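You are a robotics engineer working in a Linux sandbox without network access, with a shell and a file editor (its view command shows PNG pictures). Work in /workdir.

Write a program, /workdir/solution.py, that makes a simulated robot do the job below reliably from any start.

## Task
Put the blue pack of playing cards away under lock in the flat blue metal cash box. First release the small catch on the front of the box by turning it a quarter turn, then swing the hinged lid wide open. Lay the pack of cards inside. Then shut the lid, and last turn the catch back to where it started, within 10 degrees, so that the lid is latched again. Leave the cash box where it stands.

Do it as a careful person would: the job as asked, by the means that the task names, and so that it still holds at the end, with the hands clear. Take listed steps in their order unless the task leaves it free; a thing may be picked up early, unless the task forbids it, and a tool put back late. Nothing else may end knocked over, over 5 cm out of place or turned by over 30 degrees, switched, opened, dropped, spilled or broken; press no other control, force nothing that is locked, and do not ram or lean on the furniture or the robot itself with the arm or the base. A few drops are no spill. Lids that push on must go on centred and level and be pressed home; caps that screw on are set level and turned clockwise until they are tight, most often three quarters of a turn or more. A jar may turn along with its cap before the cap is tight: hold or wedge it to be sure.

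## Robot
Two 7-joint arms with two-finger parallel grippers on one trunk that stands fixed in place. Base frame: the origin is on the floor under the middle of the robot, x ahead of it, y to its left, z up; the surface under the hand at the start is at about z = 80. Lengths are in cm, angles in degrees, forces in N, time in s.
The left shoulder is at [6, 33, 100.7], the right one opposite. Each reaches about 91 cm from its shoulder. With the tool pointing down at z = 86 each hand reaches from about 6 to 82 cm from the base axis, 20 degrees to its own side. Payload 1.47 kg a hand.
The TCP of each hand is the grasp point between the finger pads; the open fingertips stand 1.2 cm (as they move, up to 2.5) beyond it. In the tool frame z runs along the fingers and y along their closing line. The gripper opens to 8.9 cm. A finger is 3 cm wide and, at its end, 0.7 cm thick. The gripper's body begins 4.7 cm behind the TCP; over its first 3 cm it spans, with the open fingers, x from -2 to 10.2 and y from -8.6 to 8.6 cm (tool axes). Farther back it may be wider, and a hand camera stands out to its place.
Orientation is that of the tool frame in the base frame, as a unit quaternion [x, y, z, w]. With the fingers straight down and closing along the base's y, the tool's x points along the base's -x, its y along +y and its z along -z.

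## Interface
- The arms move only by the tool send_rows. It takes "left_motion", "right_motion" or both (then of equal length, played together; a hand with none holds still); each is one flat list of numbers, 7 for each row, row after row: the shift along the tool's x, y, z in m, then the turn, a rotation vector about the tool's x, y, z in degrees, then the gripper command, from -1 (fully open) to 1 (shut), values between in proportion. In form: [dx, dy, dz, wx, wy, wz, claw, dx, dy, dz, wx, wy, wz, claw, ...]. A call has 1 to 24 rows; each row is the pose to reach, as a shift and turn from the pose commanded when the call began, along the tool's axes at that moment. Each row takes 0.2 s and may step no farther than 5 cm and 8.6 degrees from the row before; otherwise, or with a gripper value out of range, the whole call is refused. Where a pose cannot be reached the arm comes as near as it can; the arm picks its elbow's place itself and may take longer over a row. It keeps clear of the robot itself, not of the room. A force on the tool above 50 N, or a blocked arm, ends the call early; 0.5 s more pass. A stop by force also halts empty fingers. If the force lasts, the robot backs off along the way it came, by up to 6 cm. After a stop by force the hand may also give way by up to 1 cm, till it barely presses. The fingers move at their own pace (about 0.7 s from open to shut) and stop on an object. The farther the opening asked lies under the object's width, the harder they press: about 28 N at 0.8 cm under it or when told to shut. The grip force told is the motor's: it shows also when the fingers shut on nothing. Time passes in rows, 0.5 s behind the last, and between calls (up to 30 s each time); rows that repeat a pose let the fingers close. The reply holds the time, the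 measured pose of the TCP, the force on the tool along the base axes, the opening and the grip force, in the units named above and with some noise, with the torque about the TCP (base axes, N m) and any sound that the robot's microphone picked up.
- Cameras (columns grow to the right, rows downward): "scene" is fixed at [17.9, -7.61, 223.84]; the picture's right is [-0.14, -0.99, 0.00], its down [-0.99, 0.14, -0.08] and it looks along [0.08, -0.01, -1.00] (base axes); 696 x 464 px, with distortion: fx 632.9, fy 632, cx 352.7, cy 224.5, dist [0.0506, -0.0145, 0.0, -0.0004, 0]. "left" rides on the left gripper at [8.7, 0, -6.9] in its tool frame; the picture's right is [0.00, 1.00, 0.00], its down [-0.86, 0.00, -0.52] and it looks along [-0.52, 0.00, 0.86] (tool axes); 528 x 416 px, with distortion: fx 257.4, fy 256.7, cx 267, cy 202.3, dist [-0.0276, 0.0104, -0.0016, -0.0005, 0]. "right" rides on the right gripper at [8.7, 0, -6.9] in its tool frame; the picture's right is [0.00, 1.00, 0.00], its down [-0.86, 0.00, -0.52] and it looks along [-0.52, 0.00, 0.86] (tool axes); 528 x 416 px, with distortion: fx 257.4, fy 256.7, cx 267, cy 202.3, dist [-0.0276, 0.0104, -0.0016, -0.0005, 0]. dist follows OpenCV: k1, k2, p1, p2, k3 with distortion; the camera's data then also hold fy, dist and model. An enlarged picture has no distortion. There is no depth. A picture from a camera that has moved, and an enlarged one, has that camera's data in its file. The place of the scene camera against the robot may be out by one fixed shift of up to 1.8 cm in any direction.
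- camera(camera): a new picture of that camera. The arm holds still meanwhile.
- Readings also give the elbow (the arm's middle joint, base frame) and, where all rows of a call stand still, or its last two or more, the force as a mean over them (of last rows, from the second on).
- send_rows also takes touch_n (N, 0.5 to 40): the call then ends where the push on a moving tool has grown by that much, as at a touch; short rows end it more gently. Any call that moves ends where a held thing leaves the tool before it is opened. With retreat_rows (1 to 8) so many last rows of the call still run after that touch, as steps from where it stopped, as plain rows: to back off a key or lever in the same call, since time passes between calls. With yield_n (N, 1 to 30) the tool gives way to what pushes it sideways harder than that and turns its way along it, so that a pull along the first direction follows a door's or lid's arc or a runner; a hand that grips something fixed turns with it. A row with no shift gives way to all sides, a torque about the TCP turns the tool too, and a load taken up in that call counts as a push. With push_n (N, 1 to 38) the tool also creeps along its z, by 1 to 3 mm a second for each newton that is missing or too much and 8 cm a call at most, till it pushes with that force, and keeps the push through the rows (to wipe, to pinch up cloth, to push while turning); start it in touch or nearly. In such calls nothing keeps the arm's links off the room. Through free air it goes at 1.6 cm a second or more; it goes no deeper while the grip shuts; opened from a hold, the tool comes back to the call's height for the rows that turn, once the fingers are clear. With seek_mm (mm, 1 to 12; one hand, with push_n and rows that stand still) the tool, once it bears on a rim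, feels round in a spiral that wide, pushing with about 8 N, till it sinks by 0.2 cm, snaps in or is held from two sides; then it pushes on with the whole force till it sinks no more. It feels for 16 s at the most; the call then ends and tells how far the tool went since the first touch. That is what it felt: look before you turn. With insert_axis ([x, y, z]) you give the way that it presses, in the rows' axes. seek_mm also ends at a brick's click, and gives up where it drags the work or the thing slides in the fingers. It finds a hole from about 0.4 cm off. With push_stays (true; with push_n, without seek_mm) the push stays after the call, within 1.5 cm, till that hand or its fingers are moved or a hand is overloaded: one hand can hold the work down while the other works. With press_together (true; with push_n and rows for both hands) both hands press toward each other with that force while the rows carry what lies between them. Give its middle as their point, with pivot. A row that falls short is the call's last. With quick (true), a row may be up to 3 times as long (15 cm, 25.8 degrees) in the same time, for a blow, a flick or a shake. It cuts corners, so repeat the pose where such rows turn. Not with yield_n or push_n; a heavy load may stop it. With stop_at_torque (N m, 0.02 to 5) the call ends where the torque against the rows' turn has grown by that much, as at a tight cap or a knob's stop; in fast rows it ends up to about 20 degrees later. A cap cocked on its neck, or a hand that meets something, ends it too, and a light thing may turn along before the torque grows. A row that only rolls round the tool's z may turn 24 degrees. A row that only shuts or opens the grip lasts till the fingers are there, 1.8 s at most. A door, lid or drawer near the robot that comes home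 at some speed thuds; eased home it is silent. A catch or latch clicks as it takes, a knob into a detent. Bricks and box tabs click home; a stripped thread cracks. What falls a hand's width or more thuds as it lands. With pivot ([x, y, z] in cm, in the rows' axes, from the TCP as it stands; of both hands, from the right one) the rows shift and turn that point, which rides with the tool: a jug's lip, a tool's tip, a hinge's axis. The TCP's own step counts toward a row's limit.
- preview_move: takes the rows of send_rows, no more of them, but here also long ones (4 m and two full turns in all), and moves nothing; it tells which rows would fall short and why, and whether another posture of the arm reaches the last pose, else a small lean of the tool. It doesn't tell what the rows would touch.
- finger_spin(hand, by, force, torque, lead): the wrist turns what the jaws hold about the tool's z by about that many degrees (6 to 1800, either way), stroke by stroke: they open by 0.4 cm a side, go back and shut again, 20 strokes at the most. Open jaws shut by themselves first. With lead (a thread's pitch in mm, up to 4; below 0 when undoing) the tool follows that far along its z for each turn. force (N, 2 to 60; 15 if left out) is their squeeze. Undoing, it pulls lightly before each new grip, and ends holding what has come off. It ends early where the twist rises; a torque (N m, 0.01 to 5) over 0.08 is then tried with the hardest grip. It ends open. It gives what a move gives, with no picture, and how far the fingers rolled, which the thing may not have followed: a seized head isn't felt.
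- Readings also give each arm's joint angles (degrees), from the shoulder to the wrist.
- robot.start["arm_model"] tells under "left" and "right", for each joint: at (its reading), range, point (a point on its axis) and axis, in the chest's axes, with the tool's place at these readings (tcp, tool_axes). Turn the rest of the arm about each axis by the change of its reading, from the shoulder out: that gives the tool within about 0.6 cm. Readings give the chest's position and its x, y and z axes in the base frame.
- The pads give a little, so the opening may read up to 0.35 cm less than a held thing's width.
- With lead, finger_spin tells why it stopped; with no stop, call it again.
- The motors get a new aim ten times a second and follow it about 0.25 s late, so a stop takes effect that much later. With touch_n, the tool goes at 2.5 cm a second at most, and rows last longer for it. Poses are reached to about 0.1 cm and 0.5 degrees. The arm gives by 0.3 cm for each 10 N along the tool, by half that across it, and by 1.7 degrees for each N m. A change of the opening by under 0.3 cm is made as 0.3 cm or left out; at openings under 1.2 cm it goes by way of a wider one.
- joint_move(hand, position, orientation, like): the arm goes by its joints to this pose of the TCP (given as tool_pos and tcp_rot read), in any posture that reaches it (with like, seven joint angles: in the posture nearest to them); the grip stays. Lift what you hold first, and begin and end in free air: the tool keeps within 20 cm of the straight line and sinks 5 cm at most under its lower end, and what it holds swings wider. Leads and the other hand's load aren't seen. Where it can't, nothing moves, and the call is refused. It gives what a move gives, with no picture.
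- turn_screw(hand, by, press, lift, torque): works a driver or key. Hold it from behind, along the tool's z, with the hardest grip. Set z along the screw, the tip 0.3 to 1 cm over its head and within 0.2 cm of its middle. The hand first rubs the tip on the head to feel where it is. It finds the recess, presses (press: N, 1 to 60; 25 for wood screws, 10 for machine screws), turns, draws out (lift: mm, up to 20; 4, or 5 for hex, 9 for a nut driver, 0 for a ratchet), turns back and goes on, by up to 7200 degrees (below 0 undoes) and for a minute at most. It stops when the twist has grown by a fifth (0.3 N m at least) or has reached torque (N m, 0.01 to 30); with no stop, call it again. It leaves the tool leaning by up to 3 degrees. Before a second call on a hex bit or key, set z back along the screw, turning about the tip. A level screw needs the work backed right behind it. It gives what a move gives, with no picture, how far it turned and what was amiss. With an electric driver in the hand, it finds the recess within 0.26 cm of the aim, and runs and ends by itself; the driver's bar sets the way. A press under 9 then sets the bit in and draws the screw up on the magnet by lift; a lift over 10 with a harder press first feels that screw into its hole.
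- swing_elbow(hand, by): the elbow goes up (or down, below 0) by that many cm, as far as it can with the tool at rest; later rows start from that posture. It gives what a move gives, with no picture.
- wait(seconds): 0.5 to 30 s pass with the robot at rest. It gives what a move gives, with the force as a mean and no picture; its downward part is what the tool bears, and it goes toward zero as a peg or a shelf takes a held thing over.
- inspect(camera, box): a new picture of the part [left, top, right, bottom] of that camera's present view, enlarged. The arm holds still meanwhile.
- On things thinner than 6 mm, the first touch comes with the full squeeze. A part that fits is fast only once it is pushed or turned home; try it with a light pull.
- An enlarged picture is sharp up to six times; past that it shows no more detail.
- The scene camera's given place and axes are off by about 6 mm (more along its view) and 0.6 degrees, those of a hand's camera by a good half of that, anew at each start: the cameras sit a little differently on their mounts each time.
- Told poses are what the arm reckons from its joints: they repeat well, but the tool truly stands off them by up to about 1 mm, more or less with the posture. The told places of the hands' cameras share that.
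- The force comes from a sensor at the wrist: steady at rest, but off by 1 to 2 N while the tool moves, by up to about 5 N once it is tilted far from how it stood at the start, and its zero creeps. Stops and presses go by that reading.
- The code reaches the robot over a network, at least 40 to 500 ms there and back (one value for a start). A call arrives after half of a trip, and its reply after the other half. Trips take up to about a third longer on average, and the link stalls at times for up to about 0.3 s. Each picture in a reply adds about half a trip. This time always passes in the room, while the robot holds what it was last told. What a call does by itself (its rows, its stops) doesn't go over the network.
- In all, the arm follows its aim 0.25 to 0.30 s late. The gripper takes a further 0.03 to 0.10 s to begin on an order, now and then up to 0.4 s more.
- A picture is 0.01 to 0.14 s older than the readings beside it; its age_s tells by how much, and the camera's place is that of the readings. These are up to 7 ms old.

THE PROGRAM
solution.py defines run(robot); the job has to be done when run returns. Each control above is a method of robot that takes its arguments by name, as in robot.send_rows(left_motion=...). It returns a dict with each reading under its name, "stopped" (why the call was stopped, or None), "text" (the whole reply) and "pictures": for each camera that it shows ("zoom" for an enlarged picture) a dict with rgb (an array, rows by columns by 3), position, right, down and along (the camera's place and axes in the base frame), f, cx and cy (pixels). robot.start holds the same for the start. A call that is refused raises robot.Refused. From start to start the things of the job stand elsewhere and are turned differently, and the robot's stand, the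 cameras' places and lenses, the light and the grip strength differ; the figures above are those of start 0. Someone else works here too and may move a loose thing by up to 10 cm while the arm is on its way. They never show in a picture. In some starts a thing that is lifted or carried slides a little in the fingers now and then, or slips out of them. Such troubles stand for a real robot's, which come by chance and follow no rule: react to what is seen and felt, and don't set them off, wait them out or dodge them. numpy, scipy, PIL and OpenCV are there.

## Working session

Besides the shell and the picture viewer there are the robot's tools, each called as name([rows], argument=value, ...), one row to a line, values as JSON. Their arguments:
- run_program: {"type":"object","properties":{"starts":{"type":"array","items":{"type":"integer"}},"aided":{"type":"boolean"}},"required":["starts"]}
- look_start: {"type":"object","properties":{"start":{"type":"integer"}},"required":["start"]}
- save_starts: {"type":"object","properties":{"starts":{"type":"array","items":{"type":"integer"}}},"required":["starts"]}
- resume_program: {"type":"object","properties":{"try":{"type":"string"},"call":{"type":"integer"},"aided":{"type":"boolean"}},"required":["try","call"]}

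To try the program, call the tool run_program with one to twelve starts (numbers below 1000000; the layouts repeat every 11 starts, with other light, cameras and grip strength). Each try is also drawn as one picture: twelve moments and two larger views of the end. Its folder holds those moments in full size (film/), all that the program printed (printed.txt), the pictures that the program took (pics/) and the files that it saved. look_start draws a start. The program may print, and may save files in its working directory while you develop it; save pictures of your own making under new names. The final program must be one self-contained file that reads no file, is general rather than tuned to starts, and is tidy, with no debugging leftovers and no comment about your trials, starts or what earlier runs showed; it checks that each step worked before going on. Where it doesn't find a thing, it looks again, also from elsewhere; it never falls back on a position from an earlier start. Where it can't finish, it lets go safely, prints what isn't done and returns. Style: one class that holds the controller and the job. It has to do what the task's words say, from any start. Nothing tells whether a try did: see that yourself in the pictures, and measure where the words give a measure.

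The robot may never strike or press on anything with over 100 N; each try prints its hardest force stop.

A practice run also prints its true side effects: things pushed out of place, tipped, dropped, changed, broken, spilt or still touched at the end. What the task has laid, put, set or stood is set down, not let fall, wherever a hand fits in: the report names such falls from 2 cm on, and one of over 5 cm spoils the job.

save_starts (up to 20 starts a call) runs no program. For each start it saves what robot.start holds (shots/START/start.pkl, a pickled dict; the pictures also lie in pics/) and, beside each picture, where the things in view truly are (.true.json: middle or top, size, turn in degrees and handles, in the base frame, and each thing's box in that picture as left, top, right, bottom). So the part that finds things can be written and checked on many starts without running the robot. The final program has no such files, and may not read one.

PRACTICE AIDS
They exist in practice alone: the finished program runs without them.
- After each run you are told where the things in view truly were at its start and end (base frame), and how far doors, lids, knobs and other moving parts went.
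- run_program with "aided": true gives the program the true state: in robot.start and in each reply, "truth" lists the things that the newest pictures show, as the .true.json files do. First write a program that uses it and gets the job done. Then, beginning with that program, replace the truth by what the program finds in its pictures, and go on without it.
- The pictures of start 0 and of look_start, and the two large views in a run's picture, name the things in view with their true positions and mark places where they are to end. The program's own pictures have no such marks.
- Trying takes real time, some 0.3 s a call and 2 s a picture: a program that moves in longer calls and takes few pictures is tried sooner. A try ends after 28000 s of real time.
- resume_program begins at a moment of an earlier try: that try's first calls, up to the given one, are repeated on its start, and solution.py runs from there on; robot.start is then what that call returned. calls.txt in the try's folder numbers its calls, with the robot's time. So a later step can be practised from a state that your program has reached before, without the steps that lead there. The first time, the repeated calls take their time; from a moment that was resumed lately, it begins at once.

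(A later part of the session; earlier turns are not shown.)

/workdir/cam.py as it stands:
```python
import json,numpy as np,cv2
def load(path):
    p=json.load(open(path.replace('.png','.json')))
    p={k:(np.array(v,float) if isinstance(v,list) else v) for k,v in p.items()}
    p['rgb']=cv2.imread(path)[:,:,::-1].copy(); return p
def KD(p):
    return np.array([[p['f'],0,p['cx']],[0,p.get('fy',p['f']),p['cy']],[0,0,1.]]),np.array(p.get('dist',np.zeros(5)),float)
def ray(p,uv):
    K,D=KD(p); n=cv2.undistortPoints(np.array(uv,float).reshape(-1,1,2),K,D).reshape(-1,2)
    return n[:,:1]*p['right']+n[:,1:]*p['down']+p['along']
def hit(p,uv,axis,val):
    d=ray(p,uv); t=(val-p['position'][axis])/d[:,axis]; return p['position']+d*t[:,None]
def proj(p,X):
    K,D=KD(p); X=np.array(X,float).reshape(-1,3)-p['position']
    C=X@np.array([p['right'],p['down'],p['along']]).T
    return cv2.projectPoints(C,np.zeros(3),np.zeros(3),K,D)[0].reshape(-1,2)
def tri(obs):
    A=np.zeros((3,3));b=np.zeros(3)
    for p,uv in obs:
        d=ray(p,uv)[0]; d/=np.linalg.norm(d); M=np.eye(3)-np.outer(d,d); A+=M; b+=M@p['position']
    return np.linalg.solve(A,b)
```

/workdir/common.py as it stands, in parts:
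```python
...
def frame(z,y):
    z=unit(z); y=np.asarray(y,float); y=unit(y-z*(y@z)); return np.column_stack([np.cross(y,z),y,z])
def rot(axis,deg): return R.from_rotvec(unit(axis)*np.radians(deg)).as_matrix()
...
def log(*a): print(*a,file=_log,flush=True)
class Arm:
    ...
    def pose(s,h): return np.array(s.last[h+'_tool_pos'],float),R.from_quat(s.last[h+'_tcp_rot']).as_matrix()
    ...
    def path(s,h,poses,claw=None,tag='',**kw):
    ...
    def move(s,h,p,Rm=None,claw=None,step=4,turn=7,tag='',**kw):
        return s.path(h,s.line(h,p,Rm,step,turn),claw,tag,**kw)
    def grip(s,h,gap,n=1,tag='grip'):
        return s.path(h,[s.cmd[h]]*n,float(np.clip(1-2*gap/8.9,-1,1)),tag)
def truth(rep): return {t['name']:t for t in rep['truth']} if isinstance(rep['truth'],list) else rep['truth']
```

View /workdir/tmp/m1.png

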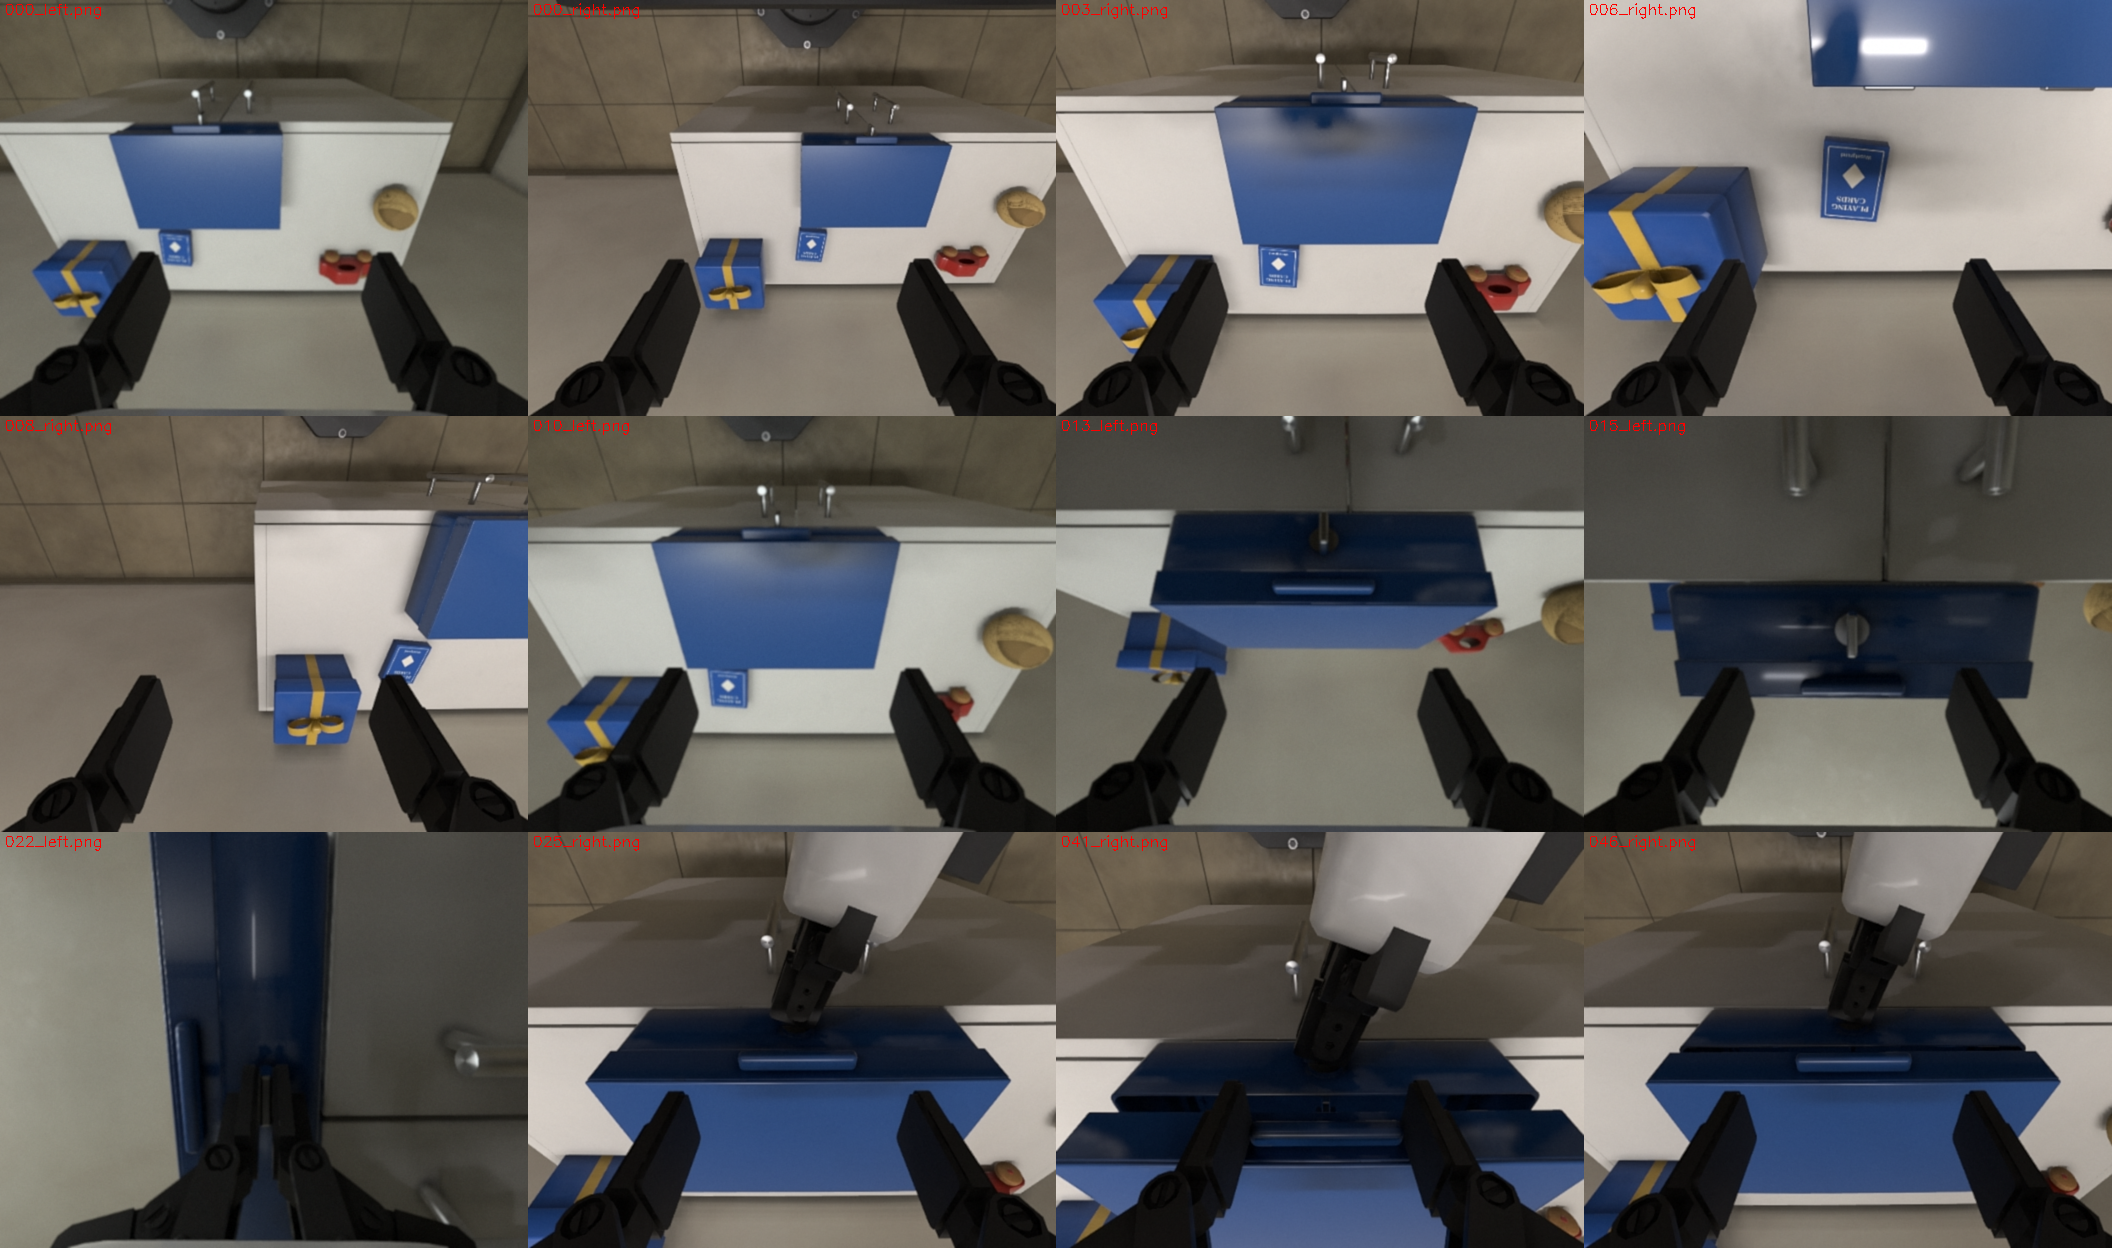

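View /workdir/tmp/m2.png

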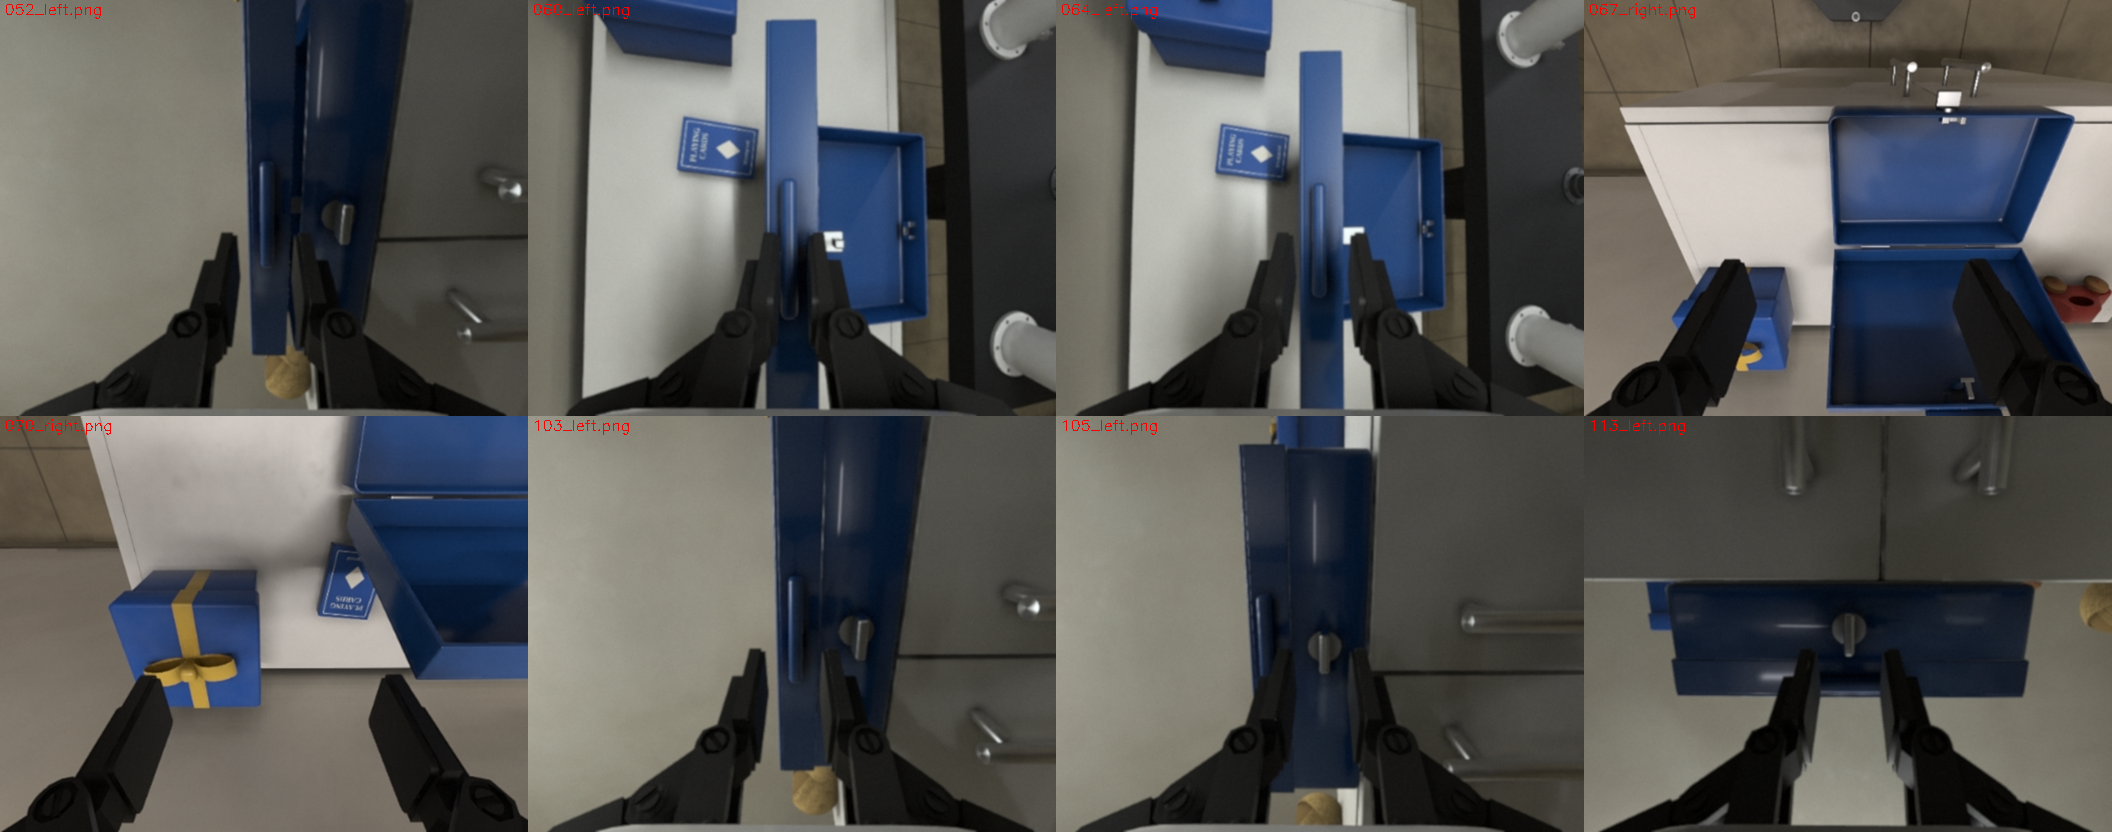

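```bash
cd /workdir && python3 - <<'E'
import json,glob
for s in range(20):
    T={}
    for c in('scene','left','right'):
        for t in json.load(open(f'shots/{s}/pics/000_{c}.true.json'))['things']: T[t['name']]=t
    print(s,T['cash box catch']['pivot'],T['cash box']['yaw'],T['cash box']['size'],T['pack of cards']['centre'],T['pack of cards']['yaw'],T.get('box lid',{}).get('centre'),T.get('box lid',{}).get('yaw'),[k for k in T if 'cash' not in k and 'pack' not in k and k!='box lid'])
E
ls runs/010_start1; head -c 1500 runs/010_start1/calls.txt
python3 - <<'E'
import sys; sys.path.insert(0,'/workdir')
from cam import *
from common import rot
import os
os.chdir('/workdir')
out=[]
for f,c,yaw in(('runs/010_start1/pics/006_right.png',(63.9,-1.9),-96),('runs/010_start0/pics/006_right.png',(50.7,-23.7),-99),('runs/010_start6/pics/006_right.png',(49.9,-27.5),-137)):
    if not os.path.exists(f): print('no',f); continue
    p=load(f); g=np.mgrid[-7:7:0.025,-5.5:5.5:0.025]
    X=np.stack([g[1],g[0],0*g[0]],-1).reshape(-1,3)@rot([0,0,1],yaw).T+[c[0],c[1],81.9]
    uv=proj(p,X).reshape(g.shape[1:]+(2,)).astype(np.float32)
    out.append(cv2.remap(p['rgb'],uv[...,0],uv[...,1],cv2.INTER_CUBIC)[:,:,::-1])
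cv2.imwrite('tmp/pk.png',np.hstack(out))
E
```

```text
0 [31.6, 6.9, 82.9] -90.0 [25.0, 17.4, 5.3] [50.7, -23.7, 80.9] -99.0 [64.0, -20.0, 89.7] 90.0 []
1 [36.6, 7.9, 82.9] -90.0 [25.0, 17.4, 5.3] [63.9, -1.9, 80.9] -96.0 None None ['ball of jute twine']
2 [36.6, -1.0, 82.9] -90.0 [25.0, 17.4, 5.3] [55.0, -23.2, 80.9] 33.0 None None []
3 [36.6, 1.0, 82.9] -90.0 [25.0, 17.4, 5.3] [55.6, -29.6, 80.9] -7.0 None None []
4 [37.3, 0.0, 82.9] -88.0 [25.0, 17.4, 5.3] [63.6, -3.2, 80.9] 134.0 [69.0, -20.0, 89.7] 90.0 []
calls.txt
film
film.png
log.txt
pics
printed.txt
solution.py
1 1.2 s send_rows
2 3.2 s send_rows
3 3.3 s camera
4 5.9 s send_rows
5 6.0 s camera
6 8.5 s send_rows
7 8.6 s camera
8 10.4 s send_rows
9 10.5 s camera
10 12.5 s joint_move
11 12.6 s camera
12 14.2 s send_rows
13 14.3 s camera
14 15.8 s send_rows
15 18.0 s send_rows
16 19.4 s send_rows
17 23.6 s send_rows
18 23.7 s camera
19 26.5 s send_rows
20 28.6 s send_rows
21 28.6 s camera
22 31.3 s send_rows
23 33.0 s send_rows
24 34.5 s send_rows
25 35.9 s send_rows
26 37.3 s send_rows
27 38.7 s send_rows
28 40.1 s send_rows
29 41.5 s send_rows
30 43.0 s send_rows
31 44.4 s send_rows
32 45.8 s send_rows
33 47.2 s send_rows
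34 47.3 s camera
35 48.7 s send_rows
36 50.2 s send_rows
37 51.2 s send_rows
38 51.2 s camera
39 55.0 s send_rows
40 56.0 s send_rows
41 56.8 s send_rows
42 57.8 s send_rows
43 57.9 s camera
44 60.7 s send_rows
45 62.1 s send_rows
46 63.6 s send_rows
47 67.0 s send_rows
48 71.4 s send_rows
49 71.5 s camera
50 72.5 s send_rows
51 73.5 s send_rows
52 73.6 s camera
53 73.7 s camera
54 76.6 s send_rows
55 76.7 s camera
56 79.3 s send_rows
57 79.4 s camera
58 82.4 s send_rows
59 84.6 s send_rows
60 86.0 s send_rows
61 87.1 s send_rows
62 91.3 s send_rows
63 95.7 s send_rows
64 97.1 s send_rows
65 98.5 s send_rows
66 100.7 s send_rows
67 102.1 s send_rows
68 103.5 s send_rows
69 105.0 s send_rows
70 106.4 s send_rows
71 107.8 s send_rows
72 109.2 s send_rows
73 110.7 s send_rows
74 112.2 s send_rows
75 113.6 s send_rows
76 115.0 s send_rows
77 116.4 s send_rows
78 117.8 s Traceback (most recent call last):
  File "<stdin>", line 6, in <module>
KeyError: 'cash box'
```

View /workdir/tmp/pk.png

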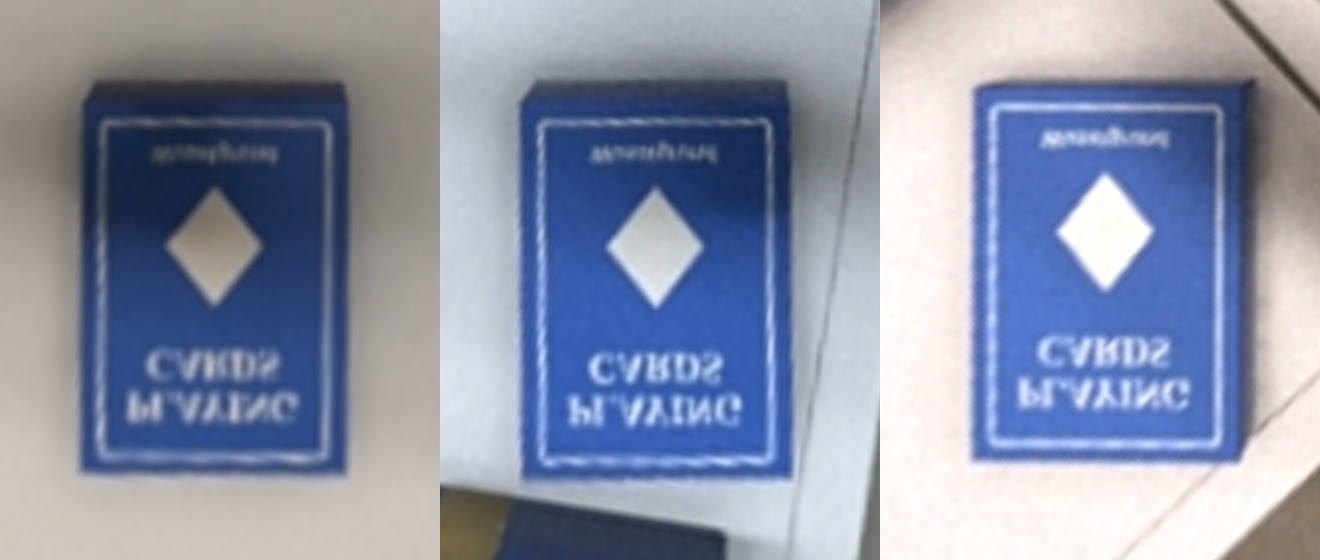

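```bash
cd /workdir
cat > fit0.py <<'E'
import numpy as np, cv2, json, glob, sys
from scipy.spatial.transform import Rotation as R
from scipy.optimize import least_squares
from cam import load
np.set_printoptions(precision=2,suppress=True,linewidth=170)
def rot(ax,deg): return R.from_rotvec(np.array(ax,float)*np.radians(deg)).as_matrix()
def prism(u0,u1,hv,w0,w1,r):
    pts=[]
    for (cu,cv),a0 in(((u1-r,hv-r),0),((u0+r,hv-r),90),((u0+r,-hv+r),180),((u1-r,-hv+r),270)):
        for a in ((0,45,90) if r else (0,)):
            pts.append((cu+r*np.cos(np.radians(a0+a)),cv+r*np.sin(np.radians(a0+a))))
    return np.array([(u,v,w) for w in(w0,w1) for u,v in pts])
def parts(pose,lid,d):
    body=prism(d[0],d[1],d[2],-2.9,2.4,d[3])
    L=prism(d[4],d[5],d[6],d[7],d[8],0)
    lip=prism(-1.0,0.1,3.5,3.5,4.3,0)
    H=np.array([17,0,2.4]); sw=lambda p:(p-H)@rot([0,1,0],lid).T+H
    return [p@rot([0,0,1],pose[3]).T+pose[:3] for p in (body,sw(L),sw(lip))]
def campose(v,m):
    A=np.column_stack([v['right'],v['down'],v['along']])
    return v['position']+A@m[:3], A@R.from_rotvec(np.radians(m[3:])).as_matrix()
def norm(v,m,X):
    o,A=campose(v,m); c=(X-o)@A; return c[:,:2]/c[:,2:]
def pix(v,n):
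    k1,k2,p1,p2,k3=v['dist']; x,y=n.T; r=x*x+y*y; g=1+r*(k1+r*(k2+r*k3))
    return np.column_stack([v['cx']+v['f']*(x*g+2*p1*x*y+p2*(r+2*x*x)),v['cy']+v['fy']*(y*g+p1*(r+2*y*y)+2*p2*x*y)])
def blue(c): return (c[...,2]-c[...,0])/(c[...,2]+c[...,0]+20)
def outline(v,m,P):
    N=[norm(v,m,p) for p in P]; hulls=[cv2.convexHull(n.astype(np.float32),returnPoints=False)[:,0] for n in N]
    base=np.cumsum([0]+[len(p) for p in P]); out=[]
    for k,(n,h) in enumerate(zip(N,hulls)):
        for i,j in zip(h,np.roll(h,-1)):
            c=int(np.linalg.norm(n[i]-n[j])*v['f']/4)
            for t in (np.arange(c)+0.5)/max(c,1): out.append((base[k]+i,base[k]+j,t,k))
    out=np.array(out); V=np.vstack(P); i,j,t,k=out[:,0].astype(int),out[:,1].astype(int),out[:,2:3],out[:,3]
    n=norm(v,m,V[i]*(1-t)+V[j]*t); keep=np.abs(n).max(1)<1.3
    for kk,(nn,h) in enumerate(zip(N,hulls)):
        poly=nn[h].astype(np.float32)
        keep&=np.array([k[a]==kk or cv2.pointPolygonTest(poly,(float(n[a,0]),float(n[a,1])),True)*v['f']<-1.5 for a in range(len(n))])
    return i[keep],j[keep],t[keep]
def match(v,m,P,W):
    i,j,t=outline(v,m,P); V=np.vstack(P)
    p=pix(v,norm(v,m,V[i]*(1-t)+V[j]*t)); q=pix(v,norm(v,m,V[i]*(1-t-.001)+V[j]*(t+.001)))
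    d=q-p; d/=np.linalg.norm(d,axis=1)[:,None]; nr=np.column_stack([d[:,1],-d[:,0]])
    s=np.arange(-W-3,W+3.01,0.5); g=(p[:,None]+s[:,None]*nr[:,None]).astype(np.float32)
    img=v['rgb'].astype(np.float32)
    prof=np.mean([cv2.remap(img,g[...,0]+np.float32(k)*d[:,:1].astype(np.float32),g[...,1]+np.float32(k)*d[:,1:].astype(np.float32),cv2.INTER_LINEAR,borderValue=(np.nan,)*3) for k in(-1,0,1)],0)
    ins,outs=prof[:,:-10],prof[:,10:]
    grad=np.linalg.norm(prof[:,7:-3]-prof[:,3:-7],axis=2)
    ok=(blue(ins)-blue(outs)>0.12)&(blue(outs)<0.15)&(outs.max(2)>38)
    peak=(grad[:,1:-1]>=grad[:,:-2])&(grad[:,1:-1]>=grad[:,2:])&ok[:,1:-1]
    sc=np.where(peak,grad[:,1:-1]*(blue(ins)-blue(outs))[:,1:-1],0); sc=np.nan_to_num(sc); b=sc.argmax(1)+1; r=np.arange(len(b))
    a0,a1,a2=grad[r,b-1],grad[r,b],grad[r,b+1]
    off=s[b+5]+0.25*(a2-a0)/np.maximum(2*a1-a0-a2,1e-6)
    good=sc.max(1)>3
    return i[good],j[good],t[good],(p+off[:,None]*nr)[good],nr[good],p
def resid(v,m,P,M):
    i,j,t,p,nr=M[:5]; V=np.vstack(P)
    return ((pix(v,norm(v,m,V[i]*(1-t)+V[j]*t))-p)*nr).sum(1)
def draw(v,m,P,M):
    im=cv2.resize(v['rgb'][:,:,::-1],None,fx=2,fy=2,interpolation=cv2.INTER_CUBIC); r=resid(v,m,P,M)
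    for p in M[5]: cv2.circle(im,(int(p[0]*2+1),int(p[1]*2+1)),1,(0,0,255),-1)
    for p,e in zip(M[3],r): cv2.circle(im,(int(p[0]*2+1),int(p[1]*2+1)),1,(0,255,0) if abs(e)<0.7 else (0,255,255),-1)
    return im
if __name__=='__main__':
    TR={0:(31.6,6.9),1:(36.6,7.9),6:(41.6,-6.2)}
    for s in TR:
        fs=sorted(glob.glob(f'runs/010_start{s}/pics/*.png')); fs=[f for f in fs if 'scene' not in f][:8]
        vs=[dict(load(f),hand=0 if 'left' in f else 1) for f in fs]
        x=np.r_[TR[s],82.9,0,np.zeros(12),[0.3,16.7,11.7,0.6,0,17,12,2.4,5.0]]; x0=x.copy()
        sig=np.r_[5,5,0.02,5,([.25]*3+[.25]*3)*2,[.5]*4,0.001,[.5]*4]
        for W in(8,5,3,2,2):
            P=parts(x[:4],0,x[16:]); Ms=[match(v,x[4+6*v['hand']:][:6],P,W) for v in vs]
            def f(x):
                P=parts(x[:4],0,x[16:]); return np.concatenate([resid(v,x[4+6*v['hand']:][:6],P,M)/3 for v,M in zip(vs,Ms)]+[(x-x0)/sig*0.15])
            r=least_squares(f,x,loss='cauchy',f_scale=max(W/5,0.5)/3); x=r.x
        print(s,'pose err',x[:4]-x0[:4],'\n  mounts',x[4:16],'\n  dims',x[16:],'med',np.median(np.abs(r.fun))*3,[len(M[0]) for M in Ms])
        P=parts(x[:4],0,x[16:]); ims=[draw(v,x[4+6*v['hand']:][:6],P,M) for v,M in zip(vs,Ms)]
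        cv2.imwrite(f'tmp/fit{s}.png',np.vstack([np.hstack([ims[1],ims[2]]),np.hstack(ims[6:8])]))
E
time python3 fit0.py
```

```text
0 pose err [-0.14  0.09  0.47 -0.02] 
  mounts [ 0.    0.3   1.16  0.1  -0.12 -0.51 -0.08 -0.23  0.54  0.3   0.2   0.18] 
  dims [ 0.12 16.61 12.42  0.51  0.   16.74 12.43  2.16  4.92] med 0.15003940347053196 [97, 83, 177, 40, 46, 143, 189, 88]
1 pose err [-0.08  0.17  0.4   0.17] 
  mounts [ 0.31  0.22 -0.13  0.33 -0.39 -0.21  0.11 -0.33  0.28 -0.07 -0.04 -0.04] 
  dims [ 0.13 16.57 12.46  0.46  0.   16.73 12.47  2.27  4.9 ] med 0.20406368132681413 [93, 82, 164, 101, 66, 137, 172, 85]
6 pose err [ 0.28 -0.01 -0.02 -0.06] 
  mounts [ 0.24 -0.11  0.67  0.13  0.13  0.14 -0.11  0.1   1.2  -0.07  0.18  0.51] 
  dims [ 0.06 17.11 11.77 -0.54  0.   16.45 12.31  2.43  5.16] med 0.10486978181397799 [65, 90, 124, 38, 82, 118, 113, 75]
real	0m5.192s
user	0m9.201s
sys	0m0.097s
```

View /workdir/tmp/fit1.png

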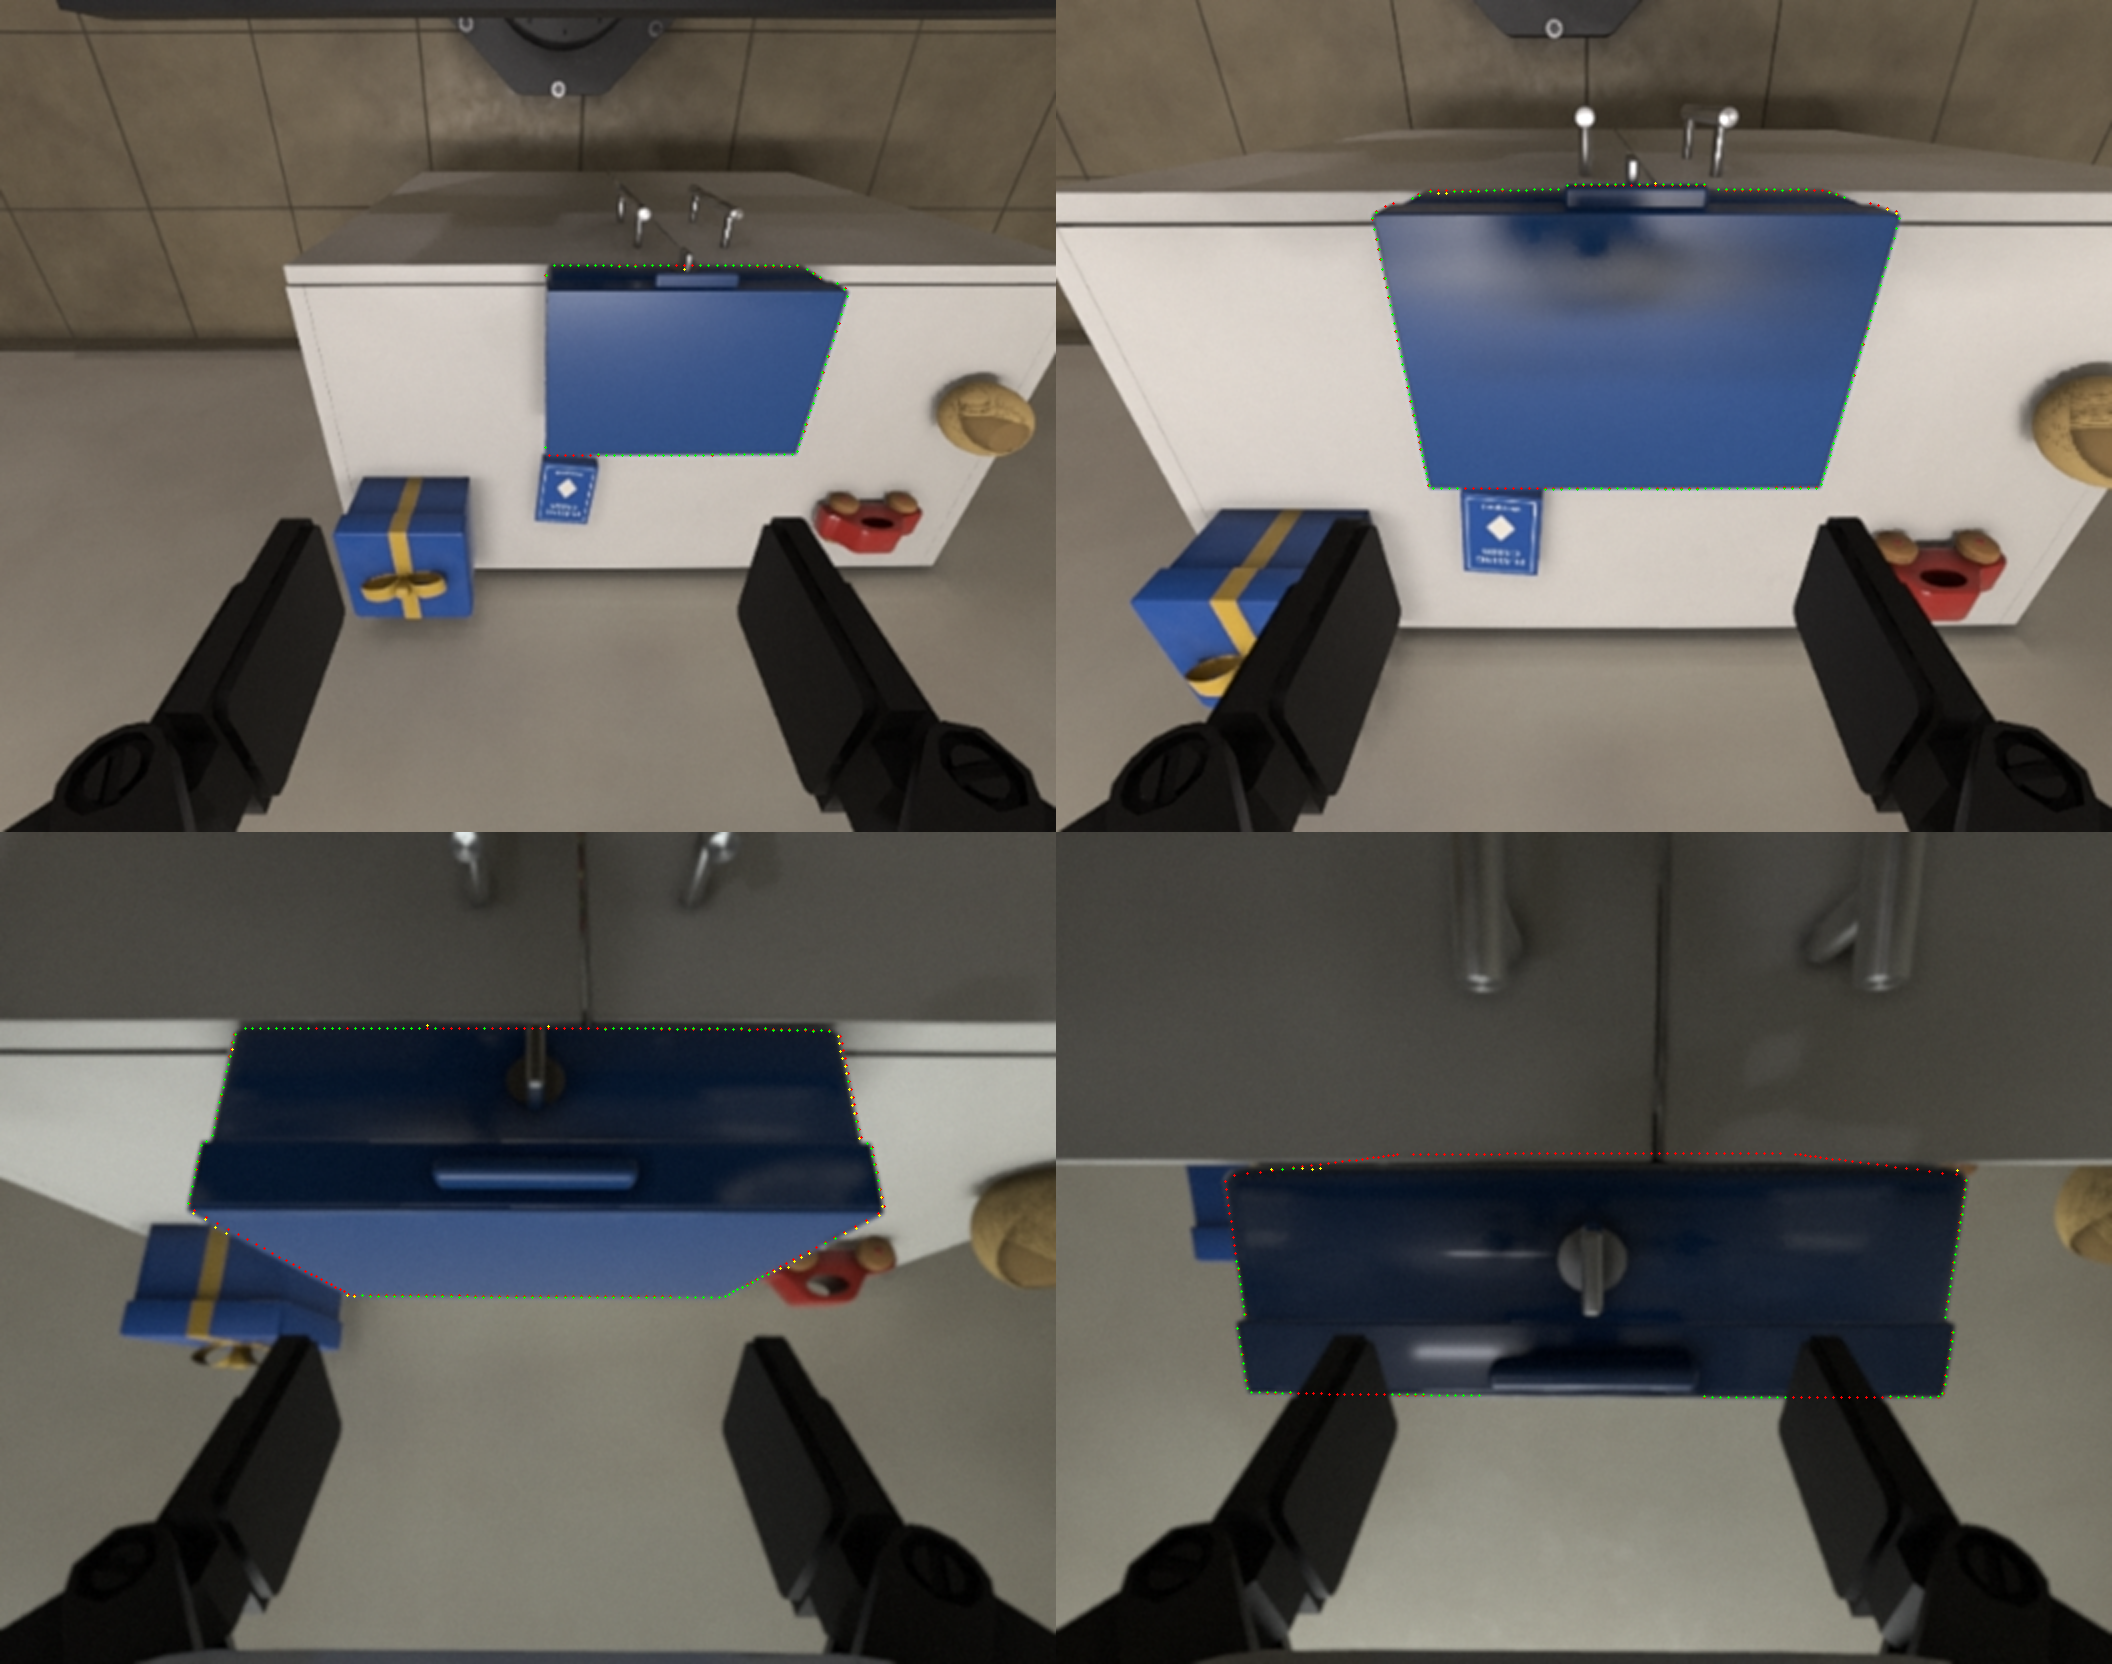

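```bash
cd /workdir && cat > fit1.py <<'E'
from fit0 import *
TR={0:(31.6,6.9),1:(36.6,7.9),6:(41.6,-6.2)}
data=[]
for s in TR:
    fs=sorted(glob.glob(f'runs/010_start{s}/pics/*.png')); fs=[f for f in fs if 'scene' not in f][:8]
    data.append([dict(load(f),hand=0 if 'left' in f else 1) for f in fs])
d0=[0.1,16.9,12.4,0.5,0,17,12.5,2.4,5.0]
x=np.concatenate([np.r_[TR[s],82.9,0,np.zeros(12)] for s in TR]+[d0]); x0=x.copy()
sig=np.concatenate([np.r_[.05,.05,0.02,.1,([.25]*3+[.25]*3)*2]]*3+[[.5]*4,[0.1],[.5]*4])
def each(x):
    for k,vs in enumerate(data):
        y=x[16*k:16*k+16]; P=parts(y[:4],0,x[48:])
        for v in vs: yield v,y[4+6*v['hand']:][:6],P
for W in(8,6,4,3,2,2,2):
    Ms=[match(v,m,P,W) for v,m,P in each(x)]
    f=lambda x:np.concatenate([resid(v,m,P,M) for (v,m,P),M in zip(each(x),Ms)])
    r=f(x); J=np.column_stack([(f(x+np.eye(len(x))[k]*1e-3)-r)/1e-3 for k in range(len(x))]); dx=0*x
    for it in range(8):
        e=r+J@dx; w=1/(1+(e/max(W/4,0.4))**2)/2**2
        dx=-np.linalg.solve(J.T@(J*w[:,None])+np.diag(1/sig**2),J.T@(w*r)+(x-x0)/sig**2)
    x=x+dx
for k in range(3): print(x[16*k:][:4]-x0[16*k:][:4],x[16*k+4:][:12])
print('dims',x[48:],np.median(np.abs(r)))
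print([(len(M[0]),len(M[5]),round(float(np.median(np.abs(resid(v,m,P,M)))),2),round(float(np.median(resid(v,m,P,M))),2)) for (v,m,P),M in zip(each(x),Ms)])
E
time python3 fit1.py
```

```text
[-0.07  0.    0.01 -0.02] [-0.02  0.07  1.06 -0.17 -0.2  -0.41 -0.1  -0.34  0.46  0.16  0.07  0.19]
[-0.01  0.   -0.    0.06] [ 0.08  0.1  -0.17  0.15 -0.29 -0.2  -0.13 -0.2   0.22  0.16  0.01  0.04]
[ 0.04 -0.01 -0.01  0.02] [ 0.24 -0.02  0.07  0.25  0.21  0.14  0.05  0.05  0.52 -0.14 -0.1   0.32]
dims [-0.12 16.56 12.33  0.22 -0.03 16.7  12.51  2.54  5.26] 0.29083482176066683
[(119, 122, 0.13, 0.07), (106, 129, 0.24, -0.13), (152, 163, 0.18, -0.04), (41, 122, 0.2, 0.2), (45, 95, 0.1, -0.08), (162, 178, 0.13, -0.04), (153, 231, 0.68, -0.41), (114, 250, 0.25, -0.02), (114, 126, 0.31, 0.28), (81, 90, 0.21, 0.14), (145, 162, 0.18, -0.03), (98, 172, 0.25, 0.06), (64, 103, 0.2, -0.15), (154, 172, 0.23, 0.2), (155, 215, 0.42, -0.3), (109, 234, 0.29, 0.0), (84, 93, 0.4, 0.4), (88, 112, 0.27, 0.25), (176, 182, 0.16, -0.09), (56, 145, 0.36, 0.07), (95, 150, 0.28, -0.07), (157, 172, 0.19, 0.07), (142, 217, 0.31, 0.15), (118, 238, 0.32, 0.04)]
real	0m1.976s
user	0m2.853s
sys	0m0.072s
```

```bash
cd /workdir && cat > ex8.py <<'E'
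import pickle
CAM=np.array([8.7,0,-6.9])
def run(robot):
    a=Arm(robot)
    T=truth(robot.start)
    c=np.array(T['cash box catch']['pivot']); log(c, robot.start['arm_model']['right']['range'])
    D=frame([0,0,-1],[0,1,0]); mid=c+[8.5,0,5]
    def view(h,yaw,pitch,dist,target=mid):
        Rm=rot([0,0,1],yaw)@rot([0,1,0],pitch-90)@D
        ray=Rm@np.array([-np.sin(np.radians(22)),0,np.cos(np.radians(22))])
        a.move(h,target-dist*ray-Rm@CAM,Rm,tag=f'view {yaw} {pitch}'); robot.camera(camera=h)
    L,Rr='left','right'
    a.move(L,[36,30,118],D)
    for v in((0,90,26),(60,90,26),(-60,90,26),(0,60,28),(40,65,34),(0,105,34)): view(Rr,*v)
    a.move(Rr,[40,-30,112],D)
    for v in((0,90,26),(60,90,26),(-60,90,26),(0,60,28),(-40,65,34),(0,105,34)): view(L,*v)
    if abs(c[1]-6.9)<0.1:
        a.move(L,[40,16,112],rot([0,0,1],-90)@rot([0,1,0],-30)@D)
        for yaw in(0,90,180):
            a.move(Rr,[40,-14,106],rot([0,0,1],-yaw)@D); robot.camera(camera=L)
            if yaw==90: a.grip(Rr,7.4,3); robot.camera(camera=L); a.grip(Rr,8.9,3)
E
cat common.py ex8.py > solution.py
```

```text
(no output)
```

run_program(starts=[0,1,4,6,9], aided=true)

```text
start 0: the program ran to its end; ended at 58 s after 36 calls; force stops 0; side effects: none; picture: runs/012_start0/film.png
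truly, at the start (base frame, cm): cash box catch middle [31.5, 7.0, 83.3], turned to 0.0 degrees (shut 0.0, open 90.0); cash box lid middle [39.6, 6.9, 87.5], turned to -0.0 degrees (shut 0.0, open 105.0); pack of cards middle [50.7, -23.7, 80.9], turned -99.0 degrees; box lid middle [64.0, -20.0, 89.7], turned 90.0 degrees; cash box middle [40.3, 6.9, 82.6], turned -90.0 degrees
truly, at the end (base frame, cm): cash box catch middle [31.5, 7.0, 83.3], turned to 0.0 degrees (shut 0.0, open 90.0); cash box lid middle [39.6, 6.9, 87.5], turned to -0.0 degrees (shut 0.0, open 105.0); pack of cards middle [50.7, -23.7, 80.9], turned -99.0 degrees; box lid middle [64.0, -20.0, 89.7], turned 90.0 degrees; cash box middle [40.3, 6.9, 82.6], turned -90.0 degrees; gift box middle [64.0, -20.0, 84.8], turned 90.0 degrees; toy car middle [63.0, 34.9, 83.1], turned 90.0 degrees
truly, parts that move: cash box catch turns from 0 (shut) to 90 (open) degrees: 0 at the start, 0 to 0 on the way, 0 at the end; cash box lid turns from 0 (shut) to 105 (open) degrees: -0 at the start, -0 to -0 on the way, -0 at the end

start 1: the program ran to its end; ended at 20 s after 12 calls; force stops 0; side effects: none; picture: runs/012_start1/film.png
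truly, at the start (base frame, cm): cash box catch middle [36.5, 8.1, 83.3], turned to 0.0 degrees (shut 0.0, open 90.0); cash box lid middle [44.6, 7.9, 87.5], turned to -0.0 degrees (shut 0.0, open 105.0); pack of cards middle [63.9, -1.9, 80.9], turned -96.0 degrees; cash box middle [45.3, 7.9, 82.6], turned -90.0 degrees; ball of jute twine middle [52.0, 42.0, 83.7], turned 90.0 degrees
truly, at the end (base frame, cm): cash box catch middle [36.5, 8.1, 83.3], turned to 0.0 degrees (shut 0.0, open 90.0); cash box lid middle [44.6, 7.9, 87.5], turned to -0.0 degrees (shut 0.0, open 105.0); pack of cards middle [63.9, -1.9, 80.9], turned -96.0 degrees; cash box middle [45.3, 7.9, 82.6], turned -90.0 degrees; ball of jute twine middle [52.0, 42.0, 83.7], turned 90.0 degrees; box lid middle [69.0, -20.0, 89.7], turned 90.0 degrees
truly, parts that move: cash box catch turns from 0 (shut) to 90 (open) degrees: 0 at the start, 0 to 0 on the way, 0 at the end; cash box lid turns from 0 (shut) to 105 (open) degrees: -0 at the start, -0 to -0 on the way, -0 at the end
FAIL view 0 105 [34.9, 38.2, 15.0, 36.2, -0.4, 113.9, -136.0] ['right hand out of reach, approached as far as the arm can: row 8 (row 8: the arm is stretched; short by 1.4 cm and 5.0 degrees)']

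start 4: the program ran to its end; ended at 43 s after 26 calls; force stops 0; side effects: none; picture: runs/012_start4/film.png
truly, at the start (base frame, cm): cash box catch middle [37.2, 0.2, 83.3], turned to 0.0 degrees (shut 0.0, open 90.0); cash box lid middle [45.3, 0.3, 87.5], turned to -0.0 degrees (shut 0.0, open 105.0); pack of cards middle [63.6, -3.2, 80.9], turned 134.0 degrees; cash box middle [46.0, 0.3, 82.6], turned -88.0 degrees; box lid middle [69.0, -20.0, 89.7], turned 90.0 degrees
truly, at the end (base frame, cm): cash box catch middle [37.2, 0.2, 83.3], turned to 0.0 degrees (shut 0.0, open 90.0); cash box lid middle [45.3, 0.3, 87.5], turned to -0.0 degrees (shut 0.0, open 105.0); pack of cards middle [63.6, -3.2, 80.9], turned 134.0 degrees; cash box middle [46.0, 0.3, 82.6], turned -88.0 degrees; box lid middle [69.0, -20.0, 89.7], turned 90.0 degrees; gift box middle [69.0, -20.0, 84.8], turned 90.0 degrees
truly, parts that move: cash box catch turns from 0 (shut) to 90 (open) degrees: 0 at the start, 0 to 0 on the way, 0 at the end; cash box lid turns from 0 (shut) to 105 (open) degrees: -0 at the start, -0 to -0 on the way, -0 at the end

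start 6: the program ran to its end; ended at 46 s after 25 calls; force stops 0; side effects: none; picture: runs/012_start6/film.png
truly, at the start (base frame, cm): cash box catch middle [41.5, -6.0, 83.3], turned to 0.0 degrees (shut 0.0, open 90.0); cash box lid middle [49.6, -6.2, 87.5], turned to -0.0 degrees (shut 0.0, open 105.0); pack of cards middle [49.9, -27.5, 80.9], turned -137.0 degrees; cash box middle [50.3, -6.2, 82.6], turned -90.0 degrees
truly, at the end (base frame, cm): cash box catch middle [41.5, -6.0, 83.3], turned to 0.0 degrees (shut 0.0, open 90.0); cash box lid middle [49.6, -6.2, 87.5], turned to -0.0 degrees (shut 0.0, open 105.0); pack of cards middle [49.9, -27.5, 80.9], turned -137.0 degrees; cash box middle [50.3, -6.2, 82.6], turned -90.0 degrees; box lid middle [74.0, -25.0, 89.7], turned 90.0 degrees; gift box middle [74.0, -25.0, 84.8], turned 90.0 degrees
truly, parts that move: cash box catch turns from 0 (shut) to 90 (open) degrees: 0 at the start, 0 to 0 on the way, 0 at the end; cash box lid turns from 0 (shut) to 105 (open) degrees: -0 at the start, -0 to -0 on the way, -0 at the end
FAIL view 0 105 [20.5, 49.1, 65.3, 29.5, -40.7, 119.0, -132.9] ['left hand out of reach, approached as far as the arm can: row 7 (row 7: the arm is stretched; short by 0.7 cm and 2.0 degrees)']

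start 9: the program ran to its end; ended at 54 s after 26 calls; force stops 0; side effects: none; picture: runs/012_start9/film.png
truly, at the start (base frame, cm): cash box catch middle [31.5, -2.7, 83.3], turned to 0.0 degrees (shut 0.0, open 90.0); cash box lid middle [39.6, -2.9, 87.5], turned to -0.0 degrees (shut 0.0, open 105.0); pack of cards middle [46.0, -22.1, 80.9], turned -161.0 degrees; cash box middle [40.3, -2.9, 82.6], turned -90.0 degrees; box lid middle [64.0, -25.0, 89.7], turned 90.0 degrees
truly, at the end (base frame, cm): cash box catch middle [31.5, -2.7, 83.3], turned to 0.0 degrees (shut 0.0, open 90.0); cash box lid middle [39.6, -2.9, 87.5], turned to -0.0 degrees (shut 0.0, open 105.0); pack of cards middle [46.0, -22.1, 80.9], turned -161.0 degrees; cash box middle [40.3, -2.9, 82.6], turned -90.0 degrees; box lid middle [64.0, -25.0, 89.7], turned 90.0 degrees; gift box middle [64.0, -25.0, 84.8], turned 90.0 degrees
truly, parts that move: cash box catch turns from 0 (shut) to 90 (open) degrees: 0 at the start, 0 to 0 on the way, 0 at the end; cash box lid turns from 0 (shut) to 105 (open) degrees: -0 at the start, -0 to -0 on the way, -0 at the end
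```

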